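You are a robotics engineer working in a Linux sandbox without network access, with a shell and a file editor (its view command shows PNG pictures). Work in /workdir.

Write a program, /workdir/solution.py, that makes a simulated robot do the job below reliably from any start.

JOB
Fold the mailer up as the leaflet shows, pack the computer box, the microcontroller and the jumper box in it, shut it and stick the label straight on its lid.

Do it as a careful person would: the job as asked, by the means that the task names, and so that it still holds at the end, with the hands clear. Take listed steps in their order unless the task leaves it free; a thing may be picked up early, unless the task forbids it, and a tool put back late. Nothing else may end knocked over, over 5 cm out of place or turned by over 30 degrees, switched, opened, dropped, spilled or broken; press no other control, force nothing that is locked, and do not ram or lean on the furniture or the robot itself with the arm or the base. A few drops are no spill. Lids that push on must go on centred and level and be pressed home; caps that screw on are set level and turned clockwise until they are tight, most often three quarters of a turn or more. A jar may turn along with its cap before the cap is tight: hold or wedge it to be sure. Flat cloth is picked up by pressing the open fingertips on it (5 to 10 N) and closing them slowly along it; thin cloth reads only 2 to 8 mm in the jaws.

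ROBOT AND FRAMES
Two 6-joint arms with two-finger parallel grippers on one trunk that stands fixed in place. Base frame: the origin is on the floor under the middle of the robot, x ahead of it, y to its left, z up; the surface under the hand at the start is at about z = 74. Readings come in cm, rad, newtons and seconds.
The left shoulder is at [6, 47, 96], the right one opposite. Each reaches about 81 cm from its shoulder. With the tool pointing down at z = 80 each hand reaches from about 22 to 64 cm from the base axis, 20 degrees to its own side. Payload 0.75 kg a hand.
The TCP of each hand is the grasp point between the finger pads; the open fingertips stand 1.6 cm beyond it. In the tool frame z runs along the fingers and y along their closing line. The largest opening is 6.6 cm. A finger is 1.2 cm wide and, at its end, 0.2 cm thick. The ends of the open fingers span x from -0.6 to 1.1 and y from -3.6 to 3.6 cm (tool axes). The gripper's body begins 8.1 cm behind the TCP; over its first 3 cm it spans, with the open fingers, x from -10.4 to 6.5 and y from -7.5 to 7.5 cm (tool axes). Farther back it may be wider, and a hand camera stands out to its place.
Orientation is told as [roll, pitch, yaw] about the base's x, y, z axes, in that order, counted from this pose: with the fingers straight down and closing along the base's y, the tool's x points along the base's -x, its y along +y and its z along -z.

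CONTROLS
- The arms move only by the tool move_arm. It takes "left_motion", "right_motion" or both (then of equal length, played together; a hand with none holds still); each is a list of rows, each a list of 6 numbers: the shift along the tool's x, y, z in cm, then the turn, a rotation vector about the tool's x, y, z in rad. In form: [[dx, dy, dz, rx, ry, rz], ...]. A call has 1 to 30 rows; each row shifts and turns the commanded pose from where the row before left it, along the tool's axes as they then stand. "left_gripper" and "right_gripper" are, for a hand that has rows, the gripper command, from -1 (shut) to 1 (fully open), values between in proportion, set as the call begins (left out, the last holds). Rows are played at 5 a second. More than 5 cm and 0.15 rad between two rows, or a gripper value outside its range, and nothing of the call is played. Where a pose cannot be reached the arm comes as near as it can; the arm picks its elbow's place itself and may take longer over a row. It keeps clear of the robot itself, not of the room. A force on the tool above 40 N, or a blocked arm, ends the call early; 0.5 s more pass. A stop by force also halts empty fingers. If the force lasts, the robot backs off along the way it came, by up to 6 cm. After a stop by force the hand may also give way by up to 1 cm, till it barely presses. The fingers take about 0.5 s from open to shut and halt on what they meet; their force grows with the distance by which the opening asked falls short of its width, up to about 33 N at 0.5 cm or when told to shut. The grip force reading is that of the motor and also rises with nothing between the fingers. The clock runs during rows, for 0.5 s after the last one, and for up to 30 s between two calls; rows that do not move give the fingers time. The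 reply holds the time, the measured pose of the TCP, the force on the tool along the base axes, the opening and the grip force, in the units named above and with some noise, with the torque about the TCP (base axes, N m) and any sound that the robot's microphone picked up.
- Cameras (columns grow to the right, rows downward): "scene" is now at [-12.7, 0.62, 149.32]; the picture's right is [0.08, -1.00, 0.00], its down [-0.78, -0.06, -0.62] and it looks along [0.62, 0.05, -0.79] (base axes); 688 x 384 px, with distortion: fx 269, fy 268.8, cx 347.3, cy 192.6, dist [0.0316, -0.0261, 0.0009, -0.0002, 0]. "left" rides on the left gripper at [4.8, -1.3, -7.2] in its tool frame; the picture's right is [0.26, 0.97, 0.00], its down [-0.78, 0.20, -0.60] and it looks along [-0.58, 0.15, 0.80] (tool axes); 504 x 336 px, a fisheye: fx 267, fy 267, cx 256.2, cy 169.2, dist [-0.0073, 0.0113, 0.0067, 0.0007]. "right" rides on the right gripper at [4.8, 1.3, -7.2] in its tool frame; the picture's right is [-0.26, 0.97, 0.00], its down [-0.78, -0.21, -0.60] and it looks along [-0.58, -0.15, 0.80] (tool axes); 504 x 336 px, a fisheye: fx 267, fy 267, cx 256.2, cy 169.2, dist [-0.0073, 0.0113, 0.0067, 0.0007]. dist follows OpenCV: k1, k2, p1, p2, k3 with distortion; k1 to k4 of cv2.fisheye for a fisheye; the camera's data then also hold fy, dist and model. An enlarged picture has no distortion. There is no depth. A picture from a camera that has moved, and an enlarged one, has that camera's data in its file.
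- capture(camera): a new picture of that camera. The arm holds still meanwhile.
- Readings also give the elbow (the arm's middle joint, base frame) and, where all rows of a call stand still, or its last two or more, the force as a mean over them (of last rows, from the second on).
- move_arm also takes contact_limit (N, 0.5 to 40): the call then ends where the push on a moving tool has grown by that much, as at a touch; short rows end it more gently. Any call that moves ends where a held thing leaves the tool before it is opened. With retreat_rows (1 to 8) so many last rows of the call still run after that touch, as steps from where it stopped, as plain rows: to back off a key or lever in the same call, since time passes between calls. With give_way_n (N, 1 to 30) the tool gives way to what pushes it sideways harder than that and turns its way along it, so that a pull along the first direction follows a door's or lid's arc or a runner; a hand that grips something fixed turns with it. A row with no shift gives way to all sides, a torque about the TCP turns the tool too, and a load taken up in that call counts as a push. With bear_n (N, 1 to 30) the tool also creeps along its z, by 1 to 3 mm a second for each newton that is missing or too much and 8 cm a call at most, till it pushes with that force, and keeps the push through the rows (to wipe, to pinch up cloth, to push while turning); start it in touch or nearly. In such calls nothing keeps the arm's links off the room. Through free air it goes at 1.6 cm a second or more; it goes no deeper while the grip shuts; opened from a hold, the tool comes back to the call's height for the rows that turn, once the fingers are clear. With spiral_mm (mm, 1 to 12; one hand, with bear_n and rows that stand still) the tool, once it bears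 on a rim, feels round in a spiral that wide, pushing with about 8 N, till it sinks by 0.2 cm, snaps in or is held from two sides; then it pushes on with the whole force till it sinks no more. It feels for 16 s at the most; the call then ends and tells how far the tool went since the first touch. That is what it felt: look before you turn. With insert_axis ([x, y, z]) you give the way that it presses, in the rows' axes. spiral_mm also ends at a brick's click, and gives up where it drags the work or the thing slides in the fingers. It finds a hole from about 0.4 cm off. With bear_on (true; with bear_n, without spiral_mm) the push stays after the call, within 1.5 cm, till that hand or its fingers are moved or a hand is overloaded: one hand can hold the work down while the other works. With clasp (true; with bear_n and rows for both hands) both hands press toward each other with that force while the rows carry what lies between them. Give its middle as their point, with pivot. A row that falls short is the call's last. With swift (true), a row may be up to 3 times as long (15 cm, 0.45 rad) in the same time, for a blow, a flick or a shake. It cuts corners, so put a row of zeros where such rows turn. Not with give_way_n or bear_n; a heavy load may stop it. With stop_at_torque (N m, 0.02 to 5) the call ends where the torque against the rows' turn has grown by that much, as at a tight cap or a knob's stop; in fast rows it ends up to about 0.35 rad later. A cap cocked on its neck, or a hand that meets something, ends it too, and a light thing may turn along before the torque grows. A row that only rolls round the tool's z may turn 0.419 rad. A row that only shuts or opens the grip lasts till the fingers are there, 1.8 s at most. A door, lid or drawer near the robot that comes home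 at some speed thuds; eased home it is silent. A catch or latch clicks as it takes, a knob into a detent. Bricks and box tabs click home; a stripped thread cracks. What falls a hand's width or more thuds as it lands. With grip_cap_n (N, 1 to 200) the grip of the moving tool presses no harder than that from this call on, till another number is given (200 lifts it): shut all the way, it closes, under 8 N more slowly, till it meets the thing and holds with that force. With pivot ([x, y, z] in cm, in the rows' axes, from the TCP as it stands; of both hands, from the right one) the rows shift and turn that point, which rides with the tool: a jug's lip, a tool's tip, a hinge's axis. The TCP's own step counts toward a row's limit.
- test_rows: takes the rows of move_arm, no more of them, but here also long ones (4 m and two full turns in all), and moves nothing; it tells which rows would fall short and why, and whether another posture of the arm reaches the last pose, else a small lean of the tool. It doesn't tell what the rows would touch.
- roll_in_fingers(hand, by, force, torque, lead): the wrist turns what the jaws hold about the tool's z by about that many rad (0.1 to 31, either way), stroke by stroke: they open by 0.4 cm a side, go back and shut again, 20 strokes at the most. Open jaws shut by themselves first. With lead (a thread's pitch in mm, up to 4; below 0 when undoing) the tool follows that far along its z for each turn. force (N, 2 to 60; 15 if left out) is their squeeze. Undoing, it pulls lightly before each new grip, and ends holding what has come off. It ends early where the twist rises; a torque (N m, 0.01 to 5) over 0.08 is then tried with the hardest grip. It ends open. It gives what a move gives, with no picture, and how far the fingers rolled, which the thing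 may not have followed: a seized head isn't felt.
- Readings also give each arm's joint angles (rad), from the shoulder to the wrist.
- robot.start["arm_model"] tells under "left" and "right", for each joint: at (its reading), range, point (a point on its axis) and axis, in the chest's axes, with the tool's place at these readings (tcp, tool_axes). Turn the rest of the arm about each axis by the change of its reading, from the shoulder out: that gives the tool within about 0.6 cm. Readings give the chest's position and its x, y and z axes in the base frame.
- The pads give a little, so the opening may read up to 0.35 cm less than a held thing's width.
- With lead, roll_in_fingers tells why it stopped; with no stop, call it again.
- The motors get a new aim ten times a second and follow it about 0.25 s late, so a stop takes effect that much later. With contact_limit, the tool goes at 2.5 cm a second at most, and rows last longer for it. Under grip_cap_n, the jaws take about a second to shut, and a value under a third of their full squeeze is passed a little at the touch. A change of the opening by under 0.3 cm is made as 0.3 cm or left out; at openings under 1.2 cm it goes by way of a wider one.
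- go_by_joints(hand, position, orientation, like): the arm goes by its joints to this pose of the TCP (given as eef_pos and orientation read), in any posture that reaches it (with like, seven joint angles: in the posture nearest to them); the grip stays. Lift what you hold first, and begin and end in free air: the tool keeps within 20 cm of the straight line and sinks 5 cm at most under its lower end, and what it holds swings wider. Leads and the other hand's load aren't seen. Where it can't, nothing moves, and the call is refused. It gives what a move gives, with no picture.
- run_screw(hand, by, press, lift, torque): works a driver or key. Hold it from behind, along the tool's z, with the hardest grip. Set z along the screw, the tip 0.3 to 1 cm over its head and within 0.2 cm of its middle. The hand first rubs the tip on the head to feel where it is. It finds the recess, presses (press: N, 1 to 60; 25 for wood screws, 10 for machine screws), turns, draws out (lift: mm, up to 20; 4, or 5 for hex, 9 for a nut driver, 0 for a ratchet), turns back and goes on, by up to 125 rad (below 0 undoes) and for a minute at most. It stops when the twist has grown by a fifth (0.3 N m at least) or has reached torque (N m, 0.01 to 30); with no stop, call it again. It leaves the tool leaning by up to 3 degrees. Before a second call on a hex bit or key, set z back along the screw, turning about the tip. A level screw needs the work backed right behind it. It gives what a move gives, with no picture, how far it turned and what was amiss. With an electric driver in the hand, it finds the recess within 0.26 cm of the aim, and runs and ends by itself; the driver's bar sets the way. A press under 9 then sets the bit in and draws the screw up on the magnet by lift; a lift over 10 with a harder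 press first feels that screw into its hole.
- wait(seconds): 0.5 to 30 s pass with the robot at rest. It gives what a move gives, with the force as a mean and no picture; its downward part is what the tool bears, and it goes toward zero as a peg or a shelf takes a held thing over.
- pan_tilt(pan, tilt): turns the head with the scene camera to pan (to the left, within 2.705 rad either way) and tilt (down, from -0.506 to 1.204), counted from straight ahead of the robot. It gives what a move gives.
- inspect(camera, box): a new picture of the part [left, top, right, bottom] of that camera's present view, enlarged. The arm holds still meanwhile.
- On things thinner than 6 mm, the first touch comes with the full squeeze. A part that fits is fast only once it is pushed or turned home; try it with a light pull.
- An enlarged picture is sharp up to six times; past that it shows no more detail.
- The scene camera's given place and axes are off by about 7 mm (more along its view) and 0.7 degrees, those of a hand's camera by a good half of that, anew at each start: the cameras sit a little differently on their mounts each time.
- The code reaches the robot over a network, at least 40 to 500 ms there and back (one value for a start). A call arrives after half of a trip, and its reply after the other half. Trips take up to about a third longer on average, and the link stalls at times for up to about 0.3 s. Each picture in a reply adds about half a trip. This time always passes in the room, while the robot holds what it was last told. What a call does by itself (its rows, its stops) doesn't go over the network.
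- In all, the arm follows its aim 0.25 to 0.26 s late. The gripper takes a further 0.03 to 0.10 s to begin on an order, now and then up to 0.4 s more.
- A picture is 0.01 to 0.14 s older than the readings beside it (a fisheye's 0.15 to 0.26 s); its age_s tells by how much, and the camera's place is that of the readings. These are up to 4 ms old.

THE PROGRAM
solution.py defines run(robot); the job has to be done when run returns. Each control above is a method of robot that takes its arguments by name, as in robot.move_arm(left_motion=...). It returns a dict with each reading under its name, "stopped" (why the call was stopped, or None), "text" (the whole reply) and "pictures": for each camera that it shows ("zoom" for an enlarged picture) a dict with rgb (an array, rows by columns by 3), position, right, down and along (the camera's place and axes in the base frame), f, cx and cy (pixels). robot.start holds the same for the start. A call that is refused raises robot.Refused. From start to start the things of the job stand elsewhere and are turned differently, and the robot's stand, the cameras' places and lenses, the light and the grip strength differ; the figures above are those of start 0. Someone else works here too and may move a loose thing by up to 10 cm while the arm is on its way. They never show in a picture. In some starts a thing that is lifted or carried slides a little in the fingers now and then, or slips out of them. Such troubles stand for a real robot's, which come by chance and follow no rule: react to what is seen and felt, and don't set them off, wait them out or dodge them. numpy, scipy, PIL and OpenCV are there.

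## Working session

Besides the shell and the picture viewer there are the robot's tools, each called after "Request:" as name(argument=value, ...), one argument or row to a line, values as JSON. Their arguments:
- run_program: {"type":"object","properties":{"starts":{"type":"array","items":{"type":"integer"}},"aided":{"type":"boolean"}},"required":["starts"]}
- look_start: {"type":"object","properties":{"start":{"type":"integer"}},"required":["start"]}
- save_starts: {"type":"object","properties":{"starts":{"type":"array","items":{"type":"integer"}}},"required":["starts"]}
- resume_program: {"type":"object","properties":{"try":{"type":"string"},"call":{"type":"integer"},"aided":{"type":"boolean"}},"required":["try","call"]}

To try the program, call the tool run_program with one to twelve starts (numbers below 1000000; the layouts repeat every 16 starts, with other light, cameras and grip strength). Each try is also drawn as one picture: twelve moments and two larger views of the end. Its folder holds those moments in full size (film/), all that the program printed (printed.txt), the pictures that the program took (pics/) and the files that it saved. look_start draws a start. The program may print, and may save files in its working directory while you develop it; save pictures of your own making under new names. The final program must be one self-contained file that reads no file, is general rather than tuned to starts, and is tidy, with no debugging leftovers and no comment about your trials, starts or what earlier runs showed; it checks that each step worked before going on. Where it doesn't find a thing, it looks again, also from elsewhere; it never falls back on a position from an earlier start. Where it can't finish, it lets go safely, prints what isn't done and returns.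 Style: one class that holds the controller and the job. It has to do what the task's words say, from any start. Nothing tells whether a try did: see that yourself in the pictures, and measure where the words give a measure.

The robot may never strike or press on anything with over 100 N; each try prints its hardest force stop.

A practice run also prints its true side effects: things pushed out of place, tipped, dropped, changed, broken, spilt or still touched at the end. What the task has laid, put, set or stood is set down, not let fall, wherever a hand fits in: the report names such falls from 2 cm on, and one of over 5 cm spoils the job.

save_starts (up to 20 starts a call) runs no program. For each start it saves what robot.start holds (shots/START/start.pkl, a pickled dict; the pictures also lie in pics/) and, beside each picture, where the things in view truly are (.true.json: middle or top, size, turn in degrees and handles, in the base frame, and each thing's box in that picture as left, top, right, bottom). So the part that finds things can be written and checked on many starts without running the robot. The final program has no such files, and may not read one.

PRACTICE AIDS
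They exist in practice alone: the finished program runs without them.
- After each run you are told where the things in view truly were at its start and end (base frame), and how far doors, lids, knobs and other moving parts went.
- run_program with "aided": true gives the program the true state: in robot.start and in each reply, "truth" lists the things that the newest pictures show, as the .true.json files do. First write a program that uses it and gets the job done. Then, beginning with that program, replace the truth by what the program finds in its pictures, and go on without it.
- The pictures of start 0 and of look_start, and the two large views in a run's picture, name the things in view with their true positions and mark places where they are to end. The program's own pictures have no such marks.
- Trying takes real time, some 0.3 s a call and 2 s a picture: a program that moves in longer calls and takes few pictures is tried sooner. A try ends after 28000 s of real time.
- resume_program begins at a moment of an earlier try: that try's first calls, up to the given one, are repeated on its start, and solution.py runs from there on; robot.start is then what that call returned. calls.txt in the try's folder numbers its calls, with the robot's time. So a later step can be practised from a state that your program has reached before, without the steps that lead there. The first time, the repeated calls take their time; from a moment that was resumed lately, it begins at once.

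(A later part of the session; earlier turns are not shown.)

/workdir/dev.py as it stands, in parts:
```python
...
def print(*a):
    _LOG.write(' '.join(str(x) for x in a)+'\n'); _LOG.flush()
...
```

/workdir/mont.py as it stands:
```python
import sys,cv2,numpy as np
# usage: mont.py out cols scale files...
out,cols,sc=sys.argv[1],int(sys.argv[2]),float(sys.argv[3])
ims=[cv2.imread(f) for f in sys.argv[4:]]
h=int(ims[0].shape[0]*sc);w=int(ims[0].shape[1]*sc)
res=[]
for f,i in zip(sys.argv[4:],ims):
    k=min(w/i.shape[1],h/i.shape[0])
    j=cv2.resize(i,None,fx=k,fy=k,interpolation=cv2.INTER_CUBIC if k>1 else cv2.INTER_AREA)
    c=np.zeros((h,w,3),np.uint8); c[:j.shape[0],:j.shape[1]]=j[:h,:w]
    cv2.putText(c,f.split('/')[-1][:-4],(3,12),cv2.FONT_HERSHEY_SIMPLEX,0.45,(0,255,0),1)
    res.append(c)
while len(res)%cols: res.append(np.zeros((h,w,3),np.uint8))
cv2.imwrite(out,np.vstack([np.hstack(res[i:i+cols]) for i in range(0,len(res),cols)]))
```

```bash
cd /workdir; cat src/a_head.py src/b_arm.py
```

```text
"""Fold a mailer, pack three boxes in it, shut it and label it.

Lengths are in cm, angles in degrees unless they are joint angles. The mailer's frame has its origin on the table under
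the middle of the base, x toward the lid and y to the left. A hand is named by its side: +1 is left, -1 is right.
"""
import cv2
import numpy as np
from scipy.ndimage import map_coordinates
from scipy.optimize import least_squares
from scipy.spatial.transform import Rotation

LEFT, RIGHT = 1, -1
NAME = {LEFT: 'left', RIGHT: 'right'}
TABLE = 74.0
JOINTS = [0, 1, 3, 4, 5, 6]
DOWN = np.diag([-1.0, 1.0, -1.0])
TIP = np.array([0.25, 0.0, 1.6])
STIFFNESS = np.array([80.0, 190, 260, 130, 100, 50])

CARD = 0.3
HALF_OUTLINE = [(-11.97, 1.6), (-11.97, 8.5), (-11.65, 8.5), (-11.65, 11.4), (-10.3, 13.65), (-5.85, 13.65), (-5.6, 13.7),
                (-5.6, 15.8), (-5.35, 15.8), (-5.2, 21.95), (-3.9, 21.95), (-3.9, 22.2), (-2.1, 22.2), (-2.1, 21.95),
                (2.1, 21.95), (2.1, 22.2), (3.9, 22.2), (3.9, 21.95), (5.2, 21.95), (5.35, 15.8), (5.6, 15.8), (5.6, 13.7),
                (5.85, 13.65), (10.3, 13.65), (11.65, 11.4), (11.65, 8.5), (11.97, 8.5), (12.2, 7.64), (12.8, 9.7),
                (14.6, 11.7), (17.0, 13.0), (20.2, 13.0), (22.8, 7.64), (23.0, 7.2), (27.5, 7.2), (28.6, 6.0), (28.6, 0.0)]
OUTLINE = np.array(HALF_OUTLINE + [(x, -y) for x, y in HALF_OUTLINE[::-1]])


def vec(*values):
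    return np.array(values, float)


def unit(v):
    return np.asarray(v, float) / np.linalg.norm(v)


def rot(v):
    return cv2.Rodrigues(np.asarray(v, float))[0]


def rotvec(R):
    return cv2.Rodrigues(np.asarray(R, float))[0].ravel() if np.trace(R) > -0.9 else Rotation.from_matrix(R).as_rotvec()


def about(axis, degrees):
    return rot(np.eye(3)['xyz'.index(axis)] * np.radians(degrees))


def sind(degrees):
    return np.sin(np.radians(degrees))


def cosd(degrees):
    return np.cos(np.radians(degrees))


def lean(azimuth, tilt, roll=0):
    """Tool axes with the fingers leaning toward an azimuth. At roll 0 they close level, the camera on the lower side."""
    return about('z', azimuth) @ about('y', -tilt) @ DOWN @ about('z', roll)


def project(cam, points):
    X = (np.atleast_2d(points) - cam['position']) @ cam['axes']
    if cam['fisheye']:
        r = np.hypot(X[:, 0], X[:, 1]) + 1e-9
        t = np.arctan2(r, X[:, 2])
        xy = X[:, :2] * (t * np.polyval([*cam['dist'][::-1], 1], t * t) / r)[:, None]
    else:
        k1, k2, p1, p2, k3 = cam['dist']
        x, y = (X[:, :2] / np.maximum(X[:, 2:], 1e-3)).T
        r = np.minimum(x * x + y * y, 3)
        g = 1 + r * (k1 + r * (k2 + r * k3))
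        xy = np.c_[x * g + 2 * p1 * x * y + p2 * (r + 2 * x * x), y * g + p1 * (r + 2 * y * y) + 2 * p2 * x * y]
    return xy * cam['focus'] + cam['centre']


def shifted(cam, change, pivot=None):
    """The camera, turned about a pivot (itself by default) by change[3:] and shifted by change[:3]."""
    R = rot(change[3:6])
    pivot = cam['position'] if pivot is None else pivot
    return dict(cam, position=pivot + R @ (cam['position'] - pivot) + change[:3], axes=R @ cam['axes'])


def sample(image, pixels):
    return map_coordinates(image, [pixels[..., 1], pixels[..., 0]], order=1, mode='nearest')


class Setback(Exception):
    """A step that did not work out."""


class MailerJob:
    def __init__(self, robot):
        self.robot = robot
        self.reading = dict(robot.start)
        self.chain = {h: self.read_chain(h) for h in NAME}
        self.offset = {h: np.zeros(6) for h in NAME}
        self.mount = {h: np.zeros(6) for h in NAME}
        self.scene_error = np.zeros(6)
        self.play = {h: np.zeros(6) for h in NAME}
        self.command, self.goal = {}, {}
        for h in NAME:
            self.resync(h)
        self.scene = None
        self.place = vec(0, 0, 0)

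    # ---- arms ----

    def call(self, control, **arguments):
        reply = getattr(self.robot, control)(**arguments)
        self.reading.update(reply)
        return reply

    def read_chain(self, h):
        model, chest = self.reading['arm_model'][NAME[h]], vec(*self.reading['chest position'])
        u, _, w = np.linalg.svd(np.array(model['tool_axes']).T)
        return dict(at=np.array(model['at'])[JOINTS], range=np.array(model['range'])[JOINTS], tcp=model['tcp'] + chest,
                    point=np.array(model['point'])[JOINTS] + chest, axis=[unit(model['axis'][j]) for j in JOINTS], R=u @ w)

    def forward(self, h, q):
        """TCP, tool axes, joint places and joint axes at these joint angles."""
        chain, R, t, places, axes = self.chain[h], np.eye(3), np.zeros(3), np.empty((6, 3)), np.empty((6, 3))
        for j in range(6):
            places[j], axes[j] = R @ chain['point'][j] + t, R @ chain['axis'][j]
            R = R @ rot(chain['axis'][j] * (q[j] - chain['at'][j]))
            t = places[j] - R @ chain['point'][j]
        return R @ chain['tcp'] + t, R @ chain['R'], places, axes

    def inverse(self, h, p, R, q):
        """The joint angles near q that bring the tool to a pose, or None."""
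        low, high = (self.chain[h]['range'] + self.offset[h][:, None] + [0.04, -0.04]).T
        for _ in range(60):
            here, axes_here, places, axes = self.forward(h, q)
            miss = np.r_[p - here, 20 * rotvec(R @ axes_here.T)]
            if miss @ miss < 1e-4:
                break
            J = np.r_[np.cross(axes, here - places).T, 20 * axes.T]
            step = np.linalg.solve(J.T @ J + 0.3 * np.eye(6), J.T @ miss)
            q = np.clip(q + step * min(1, 0.4 / np.abs(step).max()), low, high)
        return q if miss @ miss < 0.01 else None

    def posture(self, h, p, R):
        """Joint angles for a pose in the arm's usual posture, or None."""
        chain = self.chain[h]
        wrist = p - 20 * R[:, 2] - chain['point'][1]
        if np.linalg.norm(wrist) > 59.5:
            return None
        q = vec(np.arctan2(-h * wrist[1], wrist[0]), 0.4, 1.6, 0, 1, 0)
        for _ in range(6):
            _, _, places, axes = self.forward(h, q)
            J = np.cross(axes[:3], places[4] - places[:3]).T
            q[:3] += np.clip(np.linalg.solve(J.T @ J + np.eye(3), J.T @ (p - 20 * R[:, 2] - places[4])), -0.5, 0.5)
        _, _, places, axes = self.forward(h, q)
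        forearm = unit(places[4] - places[3])
        hinge = np.cross(forearm, R[:, 2])
        q[3] = np.arctan2(np.cross(axes[4], hinge) @ axes[3], axes[4] @ hinge)
        q[4] = np.arccos(np.clip(forearm @ R[:, 2], -1, 1))
        _, now, _, axes = self.forward(h, q)
        q[5] = rotvec(R @ now.T) @ axes[5]
        return self.inverse(h, p, R, q)

    def joints(self, h):
        return np.array(self.reading[NAME[h] + '_joint angles'])[JOINTS] + self.offset[h]

    def pose(self, h):
        return self.forward(h, self.joints(h))[:2]

    def force(self, h):
        return vec(*self.reading[NAME[h] + '_contact_force'])

    def width(self, h):
        return self.reading[NAME[h] + '_grip_width']

    def resync(self, h):
        """Take the measured pose as the commanded one, as the robot does after a stop."""
        turn = Rotation.from_euler('xyz', self.reading[NAME[h] + '_orientation']).as_matrix()
        self.command[h] = vec(*self.reading[NAME[h] + '_eef_pos']), turn @ DOWN
        self.goal[h] = self.joints(h), np.zeros(3)

    def order(self, h, q, push):
        """The pose to command so that the soft joints come to rest at q while the tool pushes with a force."""
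        p, _, places, axes = self.forward(h, q)
        weight = np.zeros(6)
        for mass, middle, count in ((0.8, (places[1] + places[2]) / 2, 2), (0.85, (places[2] + places[4]) / 2, 3),
                                    (0.95, (places[4] + p) / 2, 6)):
            weight[:count] += mass * 0.0981 * (np.cross(middle - places[:count], [0, 0, -1]) * axes[:count]).sum(1)
        sag = weight * vec(0, 2.45, 2.55, 2.5, 12, 0)
        friction = vec(5.5, 0, 0, 3.3, 3, 5.5) + np.abs(weight) * vec(0, 1.68, 2.25, 0, 0, 0)
        load = np.cross(axes, p - places) @ push / 100
        return self.forward(h, q - self.offset[h] + (friction * self.play[h] - sag) / 1000 + load / STIFFNESS)[:2]

    def way(self, point, R, push=(0, 0, 0), by=TIP):
        """A waypoint that brings the tool's point `by` to a point; point, axes and push are in the mailer's frame."""
        turn = about('z', self.place[2])
        return self.to_world(point) - turn @ R @ by, turn @ R, turn @ vec(*push), by

    def to_world(self, points, place=None):
        x, y, yaw = self.place if place is None else place
        return np.asarray(points, float) @ about('z', yaw).T + (x, y, TABLE)

    def to_mailer(self, points):
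        return (np.asarray(points, float) - (*self.place[:2], TABLE)) @ about('z', self.place[2])

    def tip(self, h, by=TIP):
        p, R = self.pose(h)
        return self.to_mailer(p + R @ by)

    def move(self, ways, speed=12, turn=0.6, rest=0, **options):
        """Lead the hands through their waypoints on straight lines; the hands keep step with each other."""
        ways = {h: w if isinstance(w, list) else [w] for h, w in ways.items()}
        paths = {h: [self.goal[h]] for h in ways}
        for i in range(max(map(len, ways.values()))):
            legs = {}
            for h, w in ways.items():
                (p, R, _, _), (goal, axes, push, by) = self.forward(h, paths[h][-1][0]), w[min(i, len(w) - 1)]
                legs[h] = p + R @ by, goal + axes @ by, R, rotvec(R.T @ axes), paths[h][-1][1], push, by
            count = max(max(np.linalg.norm(b - a) / speed, np.linalg.norm(swing) / turn, np.linalg.norm(g - f) / 25)
                        for a, b, _, swing, f, g, _ in legs.values())
            count = max(1, int(np.ceil(5 * count - 0.05)))
            for h, (a, b, R, swing, f, g, by) in legs.items():
                for t in np.arange(1, count + 1) / count:
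                    axes = R @ rot(swing * t)
                    q = self.inverse(h, a + (b - a) * t - axes @ by, axes, paths[h][-1][0])
                    if q is None:
                        raise Setback(f'the {NAME[h]} hand cannot reach {(a + (b - a) * t).round(1)}')
                    paths[h].append((q, f + (g - f) * t))
        return self.run_paths({h: path[1:] + path[-1:] * rest for h, path in paths.items()}, **options)

    def swing(self, targets, rest=0, **options):
        """Bring the hands to joint angles through free air, every joint at an even pace."""
        count = 1
        for h, q in targets.items():
            poses = [self.forward(h, a) for a in np.linspace(self.goal[h][0], q, 9)]
            for (p, R, _, _), (p2, R2, _, _) in zip(poses, poses[1:]):
                count = max(count, 8 * np.linalg.norm(p2 - p) / 4.2, 8 * np.linalg.norm(rotvec(R.T @ R2)) / 0.14)
        steps = {h: list(np.linspace(self.goal[h][0], q, int(np.ceil(count)) + 1)[1:]) + [q] * rest for h, q in targets.items()}
        return self.run_paths({h: [(q, np.zeros(3)) for q in path] for h, path in steps.items()}, **options)

    def run_paths(self, paths, grip=None, **options):
        """Play lists of (joint angles, push) as rows. Returns whether they ran to their end."""
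        for first in range(0, len(next(iter(paths.values()))), 30):
            arguments = {NAME[h] + '_gripper': float(np.clip(width / 3.3 - 1, -1, 1)) for h, width in (grip or {}).items()}
            for h, path in paths.items():
                rows, (p, R) = [], self.command[h]
                for q, push in path[first:first + 30]:
                    self.play[h] = np.clip(self.play[h] + (q - self.goal[h][0]) / 0.002, -1, 1)
                    self.goal[h] = q, push
                    target, axes = self.order(h, q, push)
                    shift, swing = R.T @ (target - p), rotvec(R.T @ axes)
                    shift *= min(1, 4.9 / (np.linalg.norm(shift) + 1e-9))
                    swing *= min(1, 0.148 / (np.linalg.norm(swing) + 1e-9))
                    rows.append([*map(float, shift), *map(float, swing)])
                    p, R = p + R @ shift, R @ rot(swing)
                arguments[NAME[h] + '_motion'], self.command[h] = rows, (p, R)
            reply = self.call('move_arm', **arguments, **options)
            if reply['stopped'] or 'out of reach' in reply['text']:
                for h in paths:
                    self.resync(h)
                return False
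        return True

    def jump(self, h, p, R):
        """Go by the robot's own joint motion, which also makes the commanded pose exactly known."""
        orientation = Rotation.from_matrix(R @ DOWN).as_euler('xyz')
        self.call('go_by_joints', hand=NAME[h], position=[float(v) for v in p], orientation=[float(v) for v in orientation])
        self.resync(h)
        self.command[h] = p, R
```

```bash
cd /workdir; cat src/c_see.py src/d_survey.py; cat dev.py exp.py build.py lr.sh
```

```text
    # ---- pictures ----

    @staticmethod
    def camera(picture):
        return dict(rgb=picture['rgb'], position=vec(*picture['position']), fisheye=picture.get('model') == 'fisheye',
                    axes=np.c_[picture['right'], picture['down'], picture['along']], dist=list(picture.get('dist', [0] * 5)),
                    focus=vec(picture['f'], picture.get('fy', picture['f'])), centre=vec(picture['cx'], picture['cy']))

    def corrected(self, h, q, cam, offset, mount):
        """A hand's camera, moved from where it is read to where the joint offsets and its mount truly put it."""
        (p, R, _, _), (p2, R2, _, _) = self.forward(h, q), self.forward(h, q + offset)
        cam = shifted(cam, np.r_[R @ mount[:3], R @ mount[3:]])
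        return shifted(cam, np.r_[p2 - p, rotvec(R2 @ R.T)], p)

    def hand_view(self, h):
        cam = self.camera(self.call('capture', camera=NAME[h])['pictures'][NAME[h]])
        return self.corrected(h, self.joints(h) - self.offset[h], cam, self.offset[h], self.mount[h])

    def aim_head(self, pan, tilt):
        self.call('pan_tilt', pan=pan, tilt=tilt)
        self.scene = self.camera(self.call('capture', camera='scene')['pictures']['scene'])

    def scene_view(self, points):
        """An enlarged scene picture that holds all these points."""
        pixels, size = project(self.scene, points), vec(*self.scene['rgb'].shape[1::-1])
        half = size / 2 * np.clip((np.ptp(pixels, axis=0) / size).max(), 1 / 6, 1)
        middle = np.clip((pixels.min(0) + pixels.max(0)) / 2, half, size - half)
        box = [int(v) for v in np.r_[middle - half, middle + half]]
        return shifted(self.camera(self.call('inspect', camera='scene', box=box)['pictures']['zoom']), self.scene_error)

    @staticmethod
    def brownness(cam):
        """How much redder than blue each pixel is, and how bright."""
        if 'brown' not in cam:
            rgb = cv2.GaussianBlur(cam['rgb'].astype(np.float32), (0, 0), 0.8)
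            cam['light'] = rgb.sum(2)
            cam['brown'] = (rgb[..., 0] - rgb[..., 2]) / (cam['light'] + 30)
        return cam['brown'], cam['light']

    @staticmethod
    def outline_samples(step=0.6):
        """Points along the flat blank's outline and the outward normals there."""
        points, normals = [], []
        for a, b in zip(OUTLINE, OUTLINE[1:]):
            length, along = np.linalg.norm(b - a), unit(b - a + 1e-9)
            for d in np.linspace(0.4, length - 0.4, max(0, int((length - 0.4) / step))):
                points.append((*(a + along * d), CARD))
                normals.append((-along[1], along[0], 0))
        return np.array(points), np.array(normals)

    def match_outline(self, cam, place, reach):
        """Find where the card ends beside each point of the blank's outline: (points, pixels, pixel normals)."""
        brown, light = self.brownness(cam)
        points, normals = self.outline_samples()
        normals = normals @ about('z', place[2]).T
        points[((cam['position'] - self.to_world(points, place)) * normals).sum(1) > 0, 2] = 0
        world = self.to_world(points, place)
        pixels = project(cam, world)
        across = (project(cam, world + 0.1 * np.cross(normals, [0, 0, 1])) - pixels)[:, ::-1] * [-1, 1]
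        across /= np.linalg.norm(across, axis=1)[:, None] + 1e-9
        across *= np.sign(((project(cam, world + 0.1 * normals) - pixels) * across).sum(1))[:, None]
        steps = np.arange(-reach - 3, reach + 3.1, 0.5)
        line = pixels[:, None] + across[:, None] * steps[:, None]
        b, lit = sample(brown, line), sample(light, line) > 0.3 * np.percentile(light, 75)
        drop = (b[:, :-8] + b[:, 2:-6] - b[:, 6:-2] - b[:, 8:]) / 2 * lit[:, 8:] * lit[:, :-8]
        best = drop.argmax(1)
        good = (drop.max(1) > 0.04) & (best > 0) & (best < drop.shape[1] - 1)
        good &= (pixels > 4).all(1) & (pixels < vec(*brown.shape[::-1]) - 4).all(1)
        return points[good], (pixels + across * steps[best + 4][:, None])[good], across[good]

    def outline_misses(self, cam, place, matches):
        points, pixels, across = matches
        return ((project(cam, self.to_world(points, place)) - pixels) * across).sum(1)

    def search_blank(self, cam):
        """The flat blank's rough place, from its shape in a top view of the table."""
        x, y = np.meshgrid(np.arange(0, 85, 0.5), np.arange(-55, 55, 0.5), indexing='ij')
        brown, light = (sample(image, project(cam, np.c_[x.ravel(), y.ravel(), np.full(x.size, TABLE)])).reshape(x.shape)
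                        for image in self.brownness(cam))
        lit = light > 0.5 * np.percentile(light, 70)
        grey, card = np.percentile(brown[lit & (np.abs(y) < 30) & (x < 60)], [20, 80])
        vote = (np.clip(2 * (brown - grey) / (card - grey) - 1, -1, 1) * lit).astype(np.float32)
        best = (0, None)
        for yaw in range(-45, 46, 3):
            corners = OUTLINE @ about('z', yaw)[:2, :2].T * 2 + (48, 60)
            inside = cv2.fillPoly(np.zeros((116, 120), np.float32), [corners[:, ::-1].round().astype(np.int32)], 1)
            shape = 2 * inside - cv2.dilate(inside, np.ones((9, 9)))
            score = cv2.matchTemplate(vote, shape, cv2.TM_CCORR) / np.abs(shape).sum()
            i, j = np.unravel_index(score.argmax(), score.shape)
            if score[i, j] > best[0]:
                best = score[i, j], vec(x[i + 48, 0], y[0, j + 60], yaw)
        return best[1] if best[0] > 0.4 else None

    def fit_blank(self, cam, place):
        """The flat blank's exact place near a rough one, or None."""
        for reach in (14, 7, 3, 3):
            matches = self.match_outline(cam, place, reach)
            if len(matches[0]) < 40:
                return None
            fit = least_squares(lambda p: self.outline_misses(cam, p, matches), place, loss='cauchy', f_scale=reach / 3)
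            place = fit.x
        return place if (np.abs(fit.fun) < 2).sum() > 70 else None

    def fit_camera(self, cam):
        """Outline matches in a picture from a camera whose pose is known only to some degrees."""
        self.brownness(cam)
        turns = np.radians(np.mgrid[-9:10:3, -9:10:3, -9:10:3].reshape(3, -1).T)
        points, normals = self.outline_samples(1.5)
        inner, outer = (self.to_world(points + side * normals) for side in (-0.9, 0.9))

        def contrast(turn):
            moved = shifted(cam, np.r_[0, 0, 0, turn])
            a, b = project(moved, inner), project(moved, outer)
            lit = np.minimum(sample(cam['light'], a), sample(cam['light'], b)) > 0.3 * bright
            return (np.clip(sample(cam['brown'], a) - sample(cam['brown'], b), -0.1, 0.1) * lit).sum()

        bright, tries = np.percentile(cam['light'], 75), []
        for turn in sorted(turns, key=contrast)[-3:]:
            change = np.r_[0, 0, 0, turn]
            for reach in (20, 10, 5, 3):
                matches = self.match_outline(shifted(cam, change), self.place, reach)
                fit = least_squares(lambda c: np.r_[self.outline_misses(shifted(cam, c), self.place, matches), c[:3] / 2, c[3:] * 7],
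                                    change, loss='cauchy', f_scale=max(0.7, reach / 5), x_scale=[1, 1, 1, .03, .03, .03], max_nfev=8)
                change = fit.x
            tries.append(tuple(part[np.abs(fit.fun[:-6]) < 2] for part in matches))
        return max(tries, key=lambda matches: len(matches[0]))

    def solve_calibration(self, scene, shots):
        """Fit joint offsets, camera mounts and the blank's place to all pictures. Returns the share of points that fit."""
        spread = np.r_[[0.04] * 6, [0.3] * 3, [0.006] * 3]
        spread = np.r_[spread, spread, [0.5] * 3, [0.008] * 3, 3, 3, 5]
        start = np.r_[np.zeros(30), self.place]

        def cameras(z):
            arm = {LEFT: z[:12], RIGHT: z[12:24]}
            return [shifted(scene, z[24:30])] + [self.corrected(h, q, cam, arm[h][:6], arm[h][6:]) for h, q, cam in shots]

        def misses(z):
            parts = [self.outline_misses(cam, z[30:], found) for cam, found in zip(cameras(z), matches)]
            return np.concatenate(parts + [2 * (z - start) / spread])

        matches = [self.match_outline(scene, self.place, 4)] + [self.fit_camera(cam) for _, _, cam in shots]
        z = least_squares(misses, start, loss='soft_l1', f_scale=3, x_scale=spread, max_nfev=12).x
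        matches = [self.match_outline(cam, z[30:], 5) for cam in cameras(z)]
        fit = least_squares(misses, z, loss='soft_l1', x_scale=spread, max_nfev=8)
        z = fit.x
        for h, part in ((LEFT, z[:12]), (RIGHT, z[12:24])):
            self.goal[h] = self.goal[h][0] + part[:6] - self.offset[h], self.goal[h][1]
            self.offset[h], self.mount[h] = part[:6], part[6:]
        self.scene_error, self.place = z[24:30], z[30:]
        return min((np.abs(self.outline_misses(cam, self.place, found)) < 2.5).sum() / max(len(found[0]), 70)
                   for cam, found in zip(cameras(z), matches))

    # ---- getting to know the scene ----

    def blank_view(self, place):
        corners = [(x, y, 0) for x in (-14, 31) for y in (-25, 25)]
        return self.scene_view(self.to_world(corners, place))

    def find_blank(self):
        """The flat blank's place and an enlarged picture of it."""
        for pan, tilt in ((0, 0.9), (0.25, 0.8), (-0.25, 1.0)):
            self.aim_head(pan, tilt)
            rough = self.search_blank(shifted(self.scene, self.scene_error))
            if rough is not None:
                view = self.blank_view(rough)
                place = self.fit_blank(view, rough)
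                if place is not None:
                    return place, view
        raise Setback('the flat mailer was not found')

    def calibrate(self):
        """Look at the flat blank from several postures and work out where hands and cameras truly are."""
        views = [((0, 13, 14), 0, 0, 0), ((0, 18, 12), -95, 45, -90), ((2, 18, 12), -95, 45, 0), ((4, 14, 14), -90, 15, 90),
                 ((2, 15, 13), -60, 25, 0), ((2, 15, 14), -15, 30, 0)]
        for _ in range(3):
            for h in NAME:
                self.jump(h, vec(30, 30 * h, 100), DOWN)
            self.scene_error = np.zeros(6)
            self.place, scene = self.find_blank()
            middle, shots = vec(max(self.place[0], 32), np.clip(self.place[1], -8, 8), TABLE), []
            for point, azimuth, tilt, roll in views:
                axes = {h: lean(azimuth * h, tilt, roll * h) for h in NAME}
                targets = {h: self.posture(h, middle + vec(1, h, 1) * point - axes[h] @ TIP, axes[h]) for h in NAME}
                targets = {h: q for h, q in targets.items() if q is not None}
                self.swing(targets, rest=1)
                for h in targets:
                    picture = self.call('capture', camera=NAME[h])['pictures'][NAME[h]]
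                    shots.append((h, self.joints(h) - self.offset[h], self.camera(picture)))
            if self.solve_calibration(scene, shots) > 0.7:
                return
        raise Setback('the hands could not be calibrated on the blank')

import pickle, json, builtins
np.set_printoptions(precision=2, suppress=True, linewidth=200)
_LOG=open('log.txt','a')
def print(*a):
    _LOG.write(' '.join(str(x) for x in a)+'\n'); _LOG.flush()
class Dev(MailerJob):
    def __init__(s,robot,state=None):
        s.n=0; s.T={}; s.x={}
        if state is None: super().__init__(robot)
        else:
            s.__dict__.update(state); s.robot=robot; s.reading={**state['reading'],**robot.start}
        s.take(s.reading)
    def take(s,o):
        t=o.get('truth')
        if t:
            for a in (t['things'] if isinstance(t,dict) else t): s.T[a['name']]=dict(a,n=s.n)
    def call(s,control,**k):
        o=super().call(control,**k); s.n+=1; s.take(o)
        if control=='move_arm':
            odd=[l for l in o['text'].split('\n') if not l.startswith(('time_s','left_','right_','chest','head','left joints allow','right joints allow','truth','stops so far'))]
            if odd: print('   NOTE',s.n,odd)
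        return o
    def mark(s,tag=''):
        d={k:v for k,v in s.__dict__.items() if k!='robot'}
        d['reading']={k:v for k,v in s.reading.items() if k not in('pictures','truth')}
        if d['scene']: d['scene']={k:(np.zeros_like(v) if k=='rgb' else v) for k,v in d['scene'].items() if k not in('brown','light')}
        pickle.dump(d,open(f'state_{s.n}.pkl','wb')); print(f'== mark {s.n} {tag} t={s.reading["time_s"]}')
    def show(s,tag='',hands=(1,-1),by=TIP):
        t=f'[{s.n}] {tag} t={s.reading["time_s"]}'
        for h in hands:
            p,R=s.pose(h); t+=f' | {NAME[h][0]} tip{s.tip(h,by)} d{(p-s.forward(h,s.goal[h][0])[0]).round(2)} F{s.force(h).round(0)} w{s.width(h)}'
        if s.reading.get('stopped'): t+=' STOP '+str(s.reading['stopped'])
        print(t)
    def angles(s,tag=''):
        m=s.T.get('mailer')
        if m: print(f'   [{s.n}] {tag} mailer',m['centre'],m['yaw']+90,m.get('tilt'),{k[7:].replace('left ','L').replace('right ','R').replace(' wall',''):v['now'] for k,v in s.T.items() if 'now' in v and v['n']>=s.n and abs(v['now'])>0.6})
    def look(s,p=(3,0,3),r=12,tag=''):
        v=s.scene_view(s.to_world(np.array(p)+np.array([(r,r,0),(-r,-r,0),(r,-r,0),(-r,r,0)])*[0.55,1,1])); s.angles(tag); return v
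def goto(c,h,w,grip=None,**k):
    q=c.posture(h,w[0],w[1]); c.swing({h:q},grip=None if grip is None else {h:grip},**k)
def touch(c,h,x,y,R,by=TIP,z=0,F=5):
    c.move({h:[c.way((x,y,z+1),R,by=by),c.way((x,y,z-0.1),R,by=by),c.way((x,y,z-0.2),R,(0,0,-F),by)]},speed=5,rest=1)
    t=c.tip(h,by); print('   touch',h,t,c.force(h)); return t
def run(robot):
    c=Dev(robot,STATE)
    by=vec(0.35,3.45,1.5); R=lambda t,az=-90: lean(az,t,-90)
    z=touch(c,1,9.2,14.3,R(20),by)[2]
    W=lambda y,zz,t,F=0,x=9.2: c.way((x,y,z+zz),R(t),(0,-F,0),by)
    def L(tag):
        c.show(tag,(1,),by); c.call('inspect',camera='left',box=[280,90,400,170]); c.angles()
    c.move({1:[W(14.4,0.05,20,0),W(13.5,0.05,20,0)]},speed=3,rest=1); L('skim')
    c.move({1:[W(13.5,0.05,20,5)]},speed=3,rest=1); L('pushed')
    for zz in (0.2,0.4,0.7,1.2):
        c.move({1:[W(13.5,zz,20,5)]},speed=3,rest=1); L('lifted')
    c.look((8,10,1),7); c.mark()
import sys,glob,base64,zlib
src=''.join(open(f).read() for f in sorted(glob.glob('src/[a-y]_*.py')))
if sys.argv[1:2]==['final']:
    open('solution.py','w').write(src+open('src/z_run.py').read()); sys.exit()
st='None'
if len(sys.argv)>2:
    b=base64.b64encode(zlib.compress(open(f'runs/{sys.argv[1]}/state_{sys.argv[2]}.pkl','rb').read())).decode()
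    st=f'pickle.loads(__import__("zlib").decompress(__import__("base64").b64decode("{b}")))'
s=src+open('dev.py').read()+'\nSTATE='+st+'\n'+open('exp.py').read()
compile(s,'solution.py','exec'); open('solution.py','w').write(s)
#!/bin/bash
# show log of the newest run, montage of its own pictures
d=$(ls -d /workdir/runs/* | sort -V | tail -1); echo $d; cat $d/log.txt | cut -c1-330; tail -5 $d/printed.txt | cut -c1-300
fs=$(ls $d/pics/*.png | grep -v '/000_' | grep -E "${1:-zoom}" | tail -${3:-12})
[ -n "$fs" ] && python3 /workdir/mont.py /workdir/tmp/b.png ${2:-3} ${4:-0.7} $fs
```

View /workdir/start0/pics/000_scene.png

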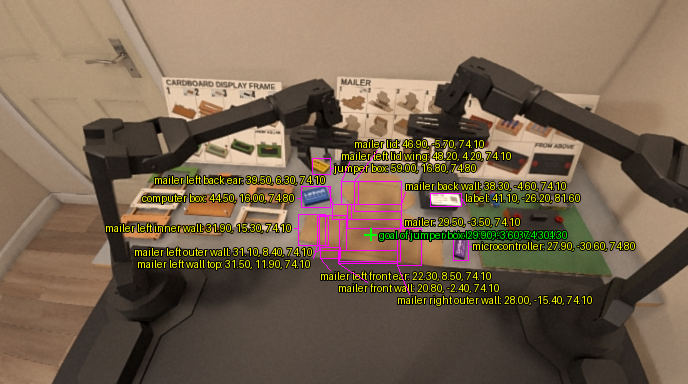

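```bash
cd /workdir; ls runs | tail -8; ls runs/022_start3 runs/022_start3/pics | head -60; cat runs/022_start3/log.txt | cut -c1-260; ls tmp | head -50; cat load.py
```

```text
017_start3
018_start3
019_start1
019_start12
019_start3
020_start3
021_start3
022_start3
runs/022_start3:
calls.txt
film
film.png
log.txt
pics
printed.txt
solution.py
state_40.pkl

runs/022_start3/pics:
036_zoom.json
036_zoom.png
038_zoom.json
038_zoom.png
040_zoom.json
040_zoom.png
042_zoom.json
042_zoom.png
044_zoom.json
044_zoom.png
047_zoom.json
047_zoom.png
048_zoom.json
048_zoom.png
   touch 1 [ 9.23 14.61 -0.2 ] [-1.9  2.8 13.7]
[28] skim t=32.5 | l tip[ 9.23 13.77 -0.17] d[ 0.07  0.24 -0.04] F[-6.  5.  2.] w6.6
   [29]  mailer [34.5, -0.2, 74.2] -4.0 0 {'Rwall top': 0.8}
[30] pushed t=33.5 | l tip[ 9.18 13.73 -0.17] d[ 0.01  0.21 -0.05] F[-1.  8.  3.] w6.6
   [31]  mailer [34.5, -0.2, 74.2] -4.0 0 {'Rwall top': 0.8}
[32] lifted t=34.6 | l tip[ 9.23 13.73 -0.18] d[ 0.05  0.21 -0.2 ] F[ 6.  2. -3.] w6.6
   [33]  mailer [34.6, -0.2, 74.2] -4.0 0 {'Lback ear': 0.7, 'Rwall top': 0.8}
[34] lifted t=35.6 | l tip[ 9.3  13.71  0.33] d[0.1  0.17 0.11] F[ 2.  6. -4.] w6.6
   [35]  mailer [34.6, -0.2, 74.2] -4.0 0 {'Lback ear': 5.6, 'Rwall top': 0.8}
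[36] lifted t=36.7 | l tip[ 9.28 13.68  0.59] d[0.08 0.15 0.07] F[ 2.  3. -3.] w6.6
   [37]  mailer [34.6, -0.2, 74.2] -4.0 0 {'Lback ear': 8.9, 'Rwall top': 0.8}
[38] lifted t=37.8 | l tip[ 9.24 13.59  1.04] d[0.03 0.06 0.02] F[ 2.  3. -4.] w6.6
   [39]  mailer [34.6, -0.2, 74.2] -4.0 0 {'Lback ear': 13.8, 'Rwall top': 0.8}
   [40]  mailer [34.6, -0.2, 74.2] -4.0 0 {'Lback ear': 13.8, 'Rwall top': 0.8}
== mark 40  t=37.8
a.png
a1.png
a2.png
b.png
err.pkl
import glob,re,ast,pickle,time,sys,types,json
exec(''.join(open(f).read() for f in sorted(glob.glob('/workdir/src/[a-y]_*.py'))))
np.set_printoptions(precision=2,suppress=True,linewidth=200)
def loadpic(f):
    c=json.load(open(f.replace('.png','.json'))); c['rgb']=cv2.imread(f)[:,:,::-1].copy(); return c
def job(run,n):
    J=MailerJob.__new__(MailerJob); J.__dict__.update(pickle.load(open(f'/workdir/runs/{run}/state_{n}.pkl','rb'))); return J
```

```bash
cd /workdir; ls runs | head -30; ls runs/001*/pics runs/002*/pics | head -60; python3 - <<'E'
import json
t=json.load(open('shots/3/pics/000_scene.true.json')) if __import__('os').path.exists('shots/3/pics/000_scene.true.json') else None
print(json.dumps(t)[:6000])
E
```

```text
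002_start1
003_start0
004_start0
005_start3
006_start3
007_start3
008_start3
009_start3
010_start3
011_start20
011_start3
012_start3
013_start3
014_start3
015_start3
016_start3
017_start3
018_start3
019_start1
019_start12
019_start3
020_start3
021_start3
022_start3
runs/002_start1/pics:
000_left.json
000_left.png
000_right.json
000_right.png
000_scene.json
000_scene.png
{"time_s": 0.0, "things": [{"name": "mailer", "centre": [34.5, -0.3, 74.1], "size": [17.6, 11.3, 0.3], "yaw": -94.0, "tilt": 0, "foot_top_z": [74.0, 74.3], "box": [282, 187, 338, 224]}, {"name": "computer box", "centre": [49.2, 21.6, 74.8], "size": [8.8, 5.7, 1.7], "yaw": -86.0, "tilt": 0, "foot_top_z": [74.0, 75.7], "box": [225, 169, 254, 190]}, {"name": "mailer inside", "top": [34.9, -0.3, 74.3], "size": [13.2, 8.6], "yaw": -94.0}, {"name": "microcontroller", "centre": [29.3, -25.9, 74.8], "size": [6.2, 3.0, 1.6], "yaw": 1.0, "tilt": 0, "foot_top_z": [74.0, 75.6], "box": [383, 194, 398, 213]}, {"name": "jumper box", "centre": [62.8, 24.2, 74.8], "size": [7.6, 4.0, 1.6], "yaw": -38.0, "tilt": 0, "foot_top_z": [74.0, 75.6], "box": [224, 145, 244, 162]}, {"name": "label", "centre": [47.9, -23.3, 81.6], "size": [8.8, 4.4, 0.0], "yaw": -80.0, "tilt": 0, "foot_top_z": [81.5, 81.6], "box": [355, 141, 383, 156]}, {"name": "mailer left wall top", "centre": [35.7, 15.2, 74.1], "moves": "turns", "axis": [1.0, -0.08, 0.0], "pivot": [35.7, 14.8, 74.1], "now": 0.0, "shut_open": [90.0, 0.0], "box": [259, 196, 262, 225]}, {"name": "mailer left outer wall", "centre": [35.4, 11.7, 74.1], "moves": "turns", "axis": [1.0, -0.08, 0.0], "pivot": [35.2, 8.5, 74.1], "now": -0.0, "shut_open": [90.0, 0.0], "box": [261, 193, 282, 226]}, {"name": "mailer left inner wall", "centre": [35.9, 18.6, 74.1], "handles": [[36.1, 20.9, 74.1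]], "moves": "turns", "axis": [1.0, -0.08, 0.0], "pivot": [35.7, 15.5, 74.1], "now": 0.0, "shut_open": [90.0, 0.0], "box": [238, 196, 260, 226]}, {"name": "mailer left back ear", "centre": [44.0, 10.0, 74.1], "handles": [[43.7, 12.0, 74.1]], "moves": "turns", "axis": [1.0, -0.08, 0.0], "pivot": [44.0, 7.5, 74.1], "now": 0.0, "shut_open": [90.0, 0.0], "box": [267, 179, 283, 194]}, {"name": "mailer left front ear", "centre": [26.7, 11.4, 74.1], "handles": [[27.2, 13.3, 74.1]], "moves": "turns", "axis": [1.0, -0.08, 0.0], "pivot": [26.3, 8.9, 74.1], "now": -0.0, "shut_open": [90.0, 0.0], "box": [265, 224, 283, 241]}, {"name": "mailer right inner wall", "centre": [33.1, -19.1, 74.1], "handles": [[32.9, -21.4, 74.1]], "moves": "turns", "axis": [-1.0, 0.08, 0.0], "pivot": [33.3, -16.0, 74.1], "now": 0.0, "shut_open": [90.0, 0.0], "box": [355, 184, 378, 213]}, {"name": "mailer right wall top", "centre": [33.4, -15.7, 74.1], "moves": "turns", "axis": [-1.0, 0.08, 0.0], "pivot": [33.4, -15.4, 74.1], "now": 0.0, "shut_open": [90.0, 0.0], "box": [353, 186, 359, 213]}, {"name": "mailer right outer wall", "centre": [33.6, -12.2, 74.1], "moves": "turns", "axis": [-1.0, 0.08, 0.0], "pivot": [33.9, -9.1, 74.1], "now": -0.0, "shut_open": [90.0, 0.0], "box": [334, 185, 359, 217]}, {"name": "mailer left lid wing", "centre": [52.7, 8.4, 74.1], "handles": [[54.0, 10.6, 74.1]], "moves": "turns", "axis": [1.0, -0.08, 0.0], "pivot": [52.3, 6.1, 74.1], "now": 0.0, "shut_open": [90.0, 0.0], "box": [269, 156, 285, 178]}, {"name": "mailer back wall", "centre": [43.3, -0.9, 74.1], "moves": "turns", "axis": [-0.08, -1.0, 0.0], "pivot": [40.2, -0.7, 74.1], "now": -0.0, "shut_open": [90.0, 0.0], "box": [283, 173, 333, 193]}]}ls: cannot access 'runs/001*/pics': No such file or directory
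```

View /workdir/runs/022_start3/pics/048_zoom.png

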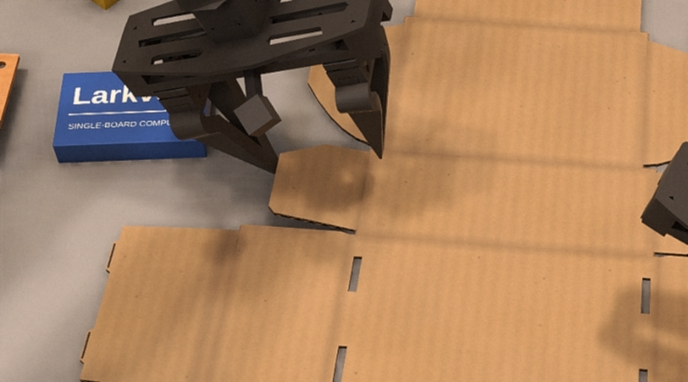

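```bash
cd /workdir; ls runs/003_start0/pics runs/004_start0/pics | head -40; ls pics | head
```

```text
runs/003_start0/pics:
000_left.json
000_left.png
000_right.json
000_right.png
000_scene.json
000_scene.png
003_scene.json
003_scene.png
004_zoom.json
004_zoom.png
005_zoom.json
005_zoom.png
006_zoom.json
006_zoom.png
007_zoom.json
007_zoom.png
008_zoom.json
008_zoom.png
009_zoom.json
009_zoom.png
010_zoom.json
010_zoom.png

runs/004_start0/pics:
000_left.json
000_left.png
000_right.json
000_right.png
000_scene.json
000_scene.png
003_left.json
003_left.png
006_left.json
006_left.png
008_left.json
008_left.png
011_zoom.json
011_zoom.png
012_left.json
```

```bash
cd /workdir; python3 mont.py tmp/b.png 2 0.9 runs/003_start0/pics/00[4-9]_zoom.png
```

```text
(no output)
```

View /workdir/tmp/b.png

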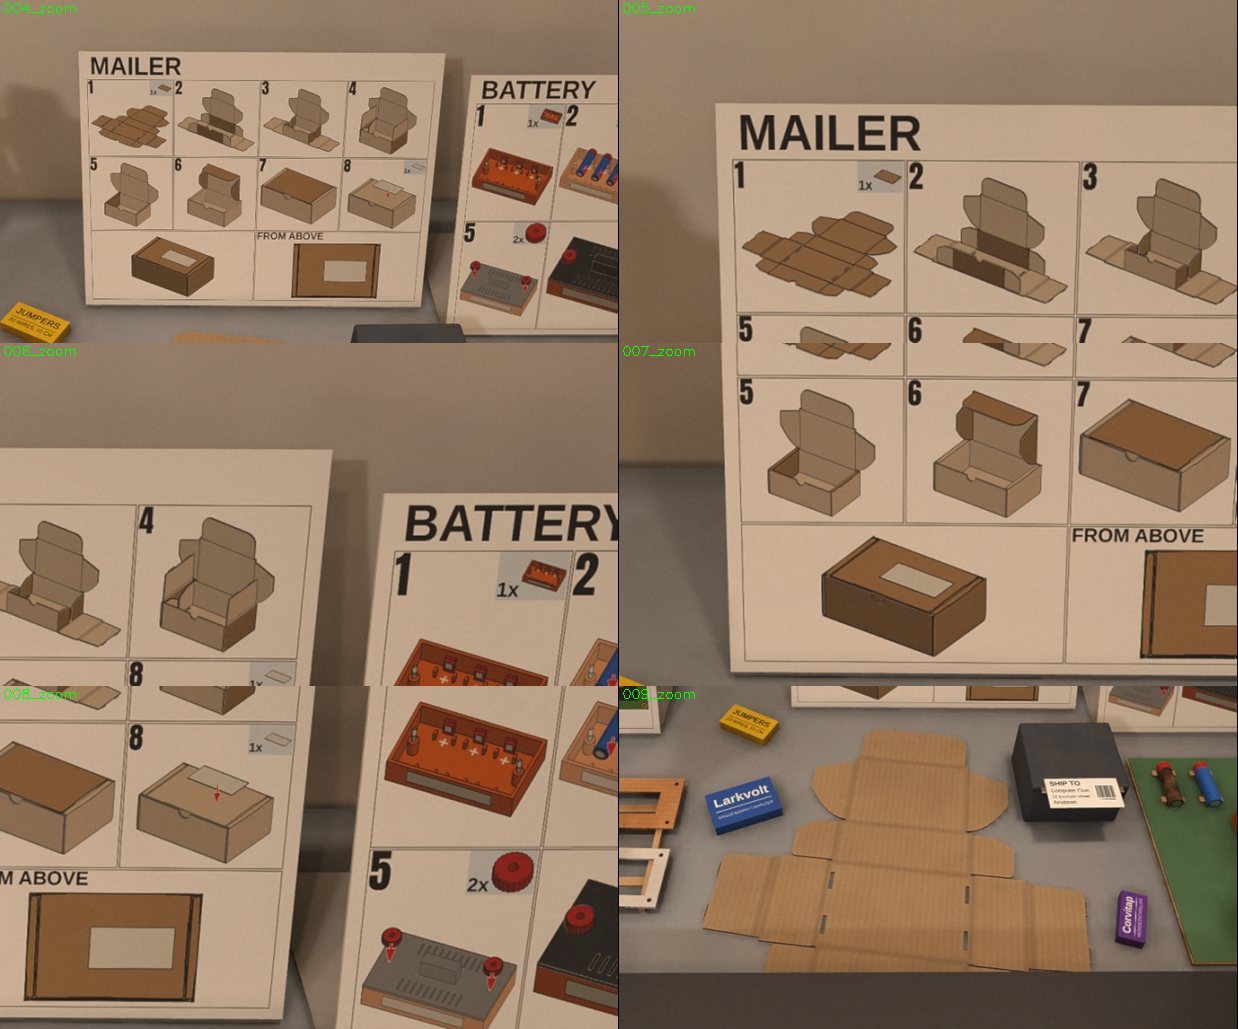

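```bash
cd /workdir; cat top.py; python3 top.py >/dev/null 2>&1; ls -lt tmp | head -3
```

```text
import sys; from lib0 import *
def topview(c,z=74,x0=10,x1=72,y0=-45,y1=45,s=4.4):
    X,Y=np.meshgrid(np.arange(x1,x0,-1/s),np.arange(y1,y0,-1/s),indexing='ij')
    U=project(c,np.c_[X.ravel(),Y.ravel(),np.full(X.size,z)]).reshape(*X.shape,2).astype(np.float32)
    return cv2.remap(c['rgb'],U[...,0],U[...,1],cv2.INTER_CUBIC)
if __name__=='__main__':
    ims=[]
    for i in range(16):
        c=loadpic(f'shots/{i}/pics/000_scene.png'); im=topview(c)[:,:,::-1].copy()
        im=np.clip(im*(110/im.mean()),0,255).astype(np.uint8)
        t=json.load(open(f'shots/{i}/pics/000_scene.true.json')); t=t['things'] if isinstance(t,dict) else t
        T={a['name']:a for a in t}; m=T['mailer']; o=V(*m['centre']); Q=Rz(m['yaw']+90)
        print(i,'mailer',o[:2],m['yaw']+90,*[(k[:5],(Q.T@(V(*T[k]['centre'])-o))[:2].round(1).tolist(),int((T[k]['yaw']-m['yaw']-90+90)%180-90)) for k in('computer box','microcontroller','jumper box','label') if k in T])
        cv2.putText(im,str(i),(3,16),0,0.6,(0,255,0),2); ims.append(im)
    cv2.imwrite('tmp/a.png',np.vstack([np.hstack(ims[i:i+4]) for i in range(0,16,4)]))
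total 4736
-rw-r--r-- 1 agent agent 2407768 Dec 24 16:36 a.png
-rw-r--r-- 1 agent agent 1681358 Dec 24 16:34 b.png
```

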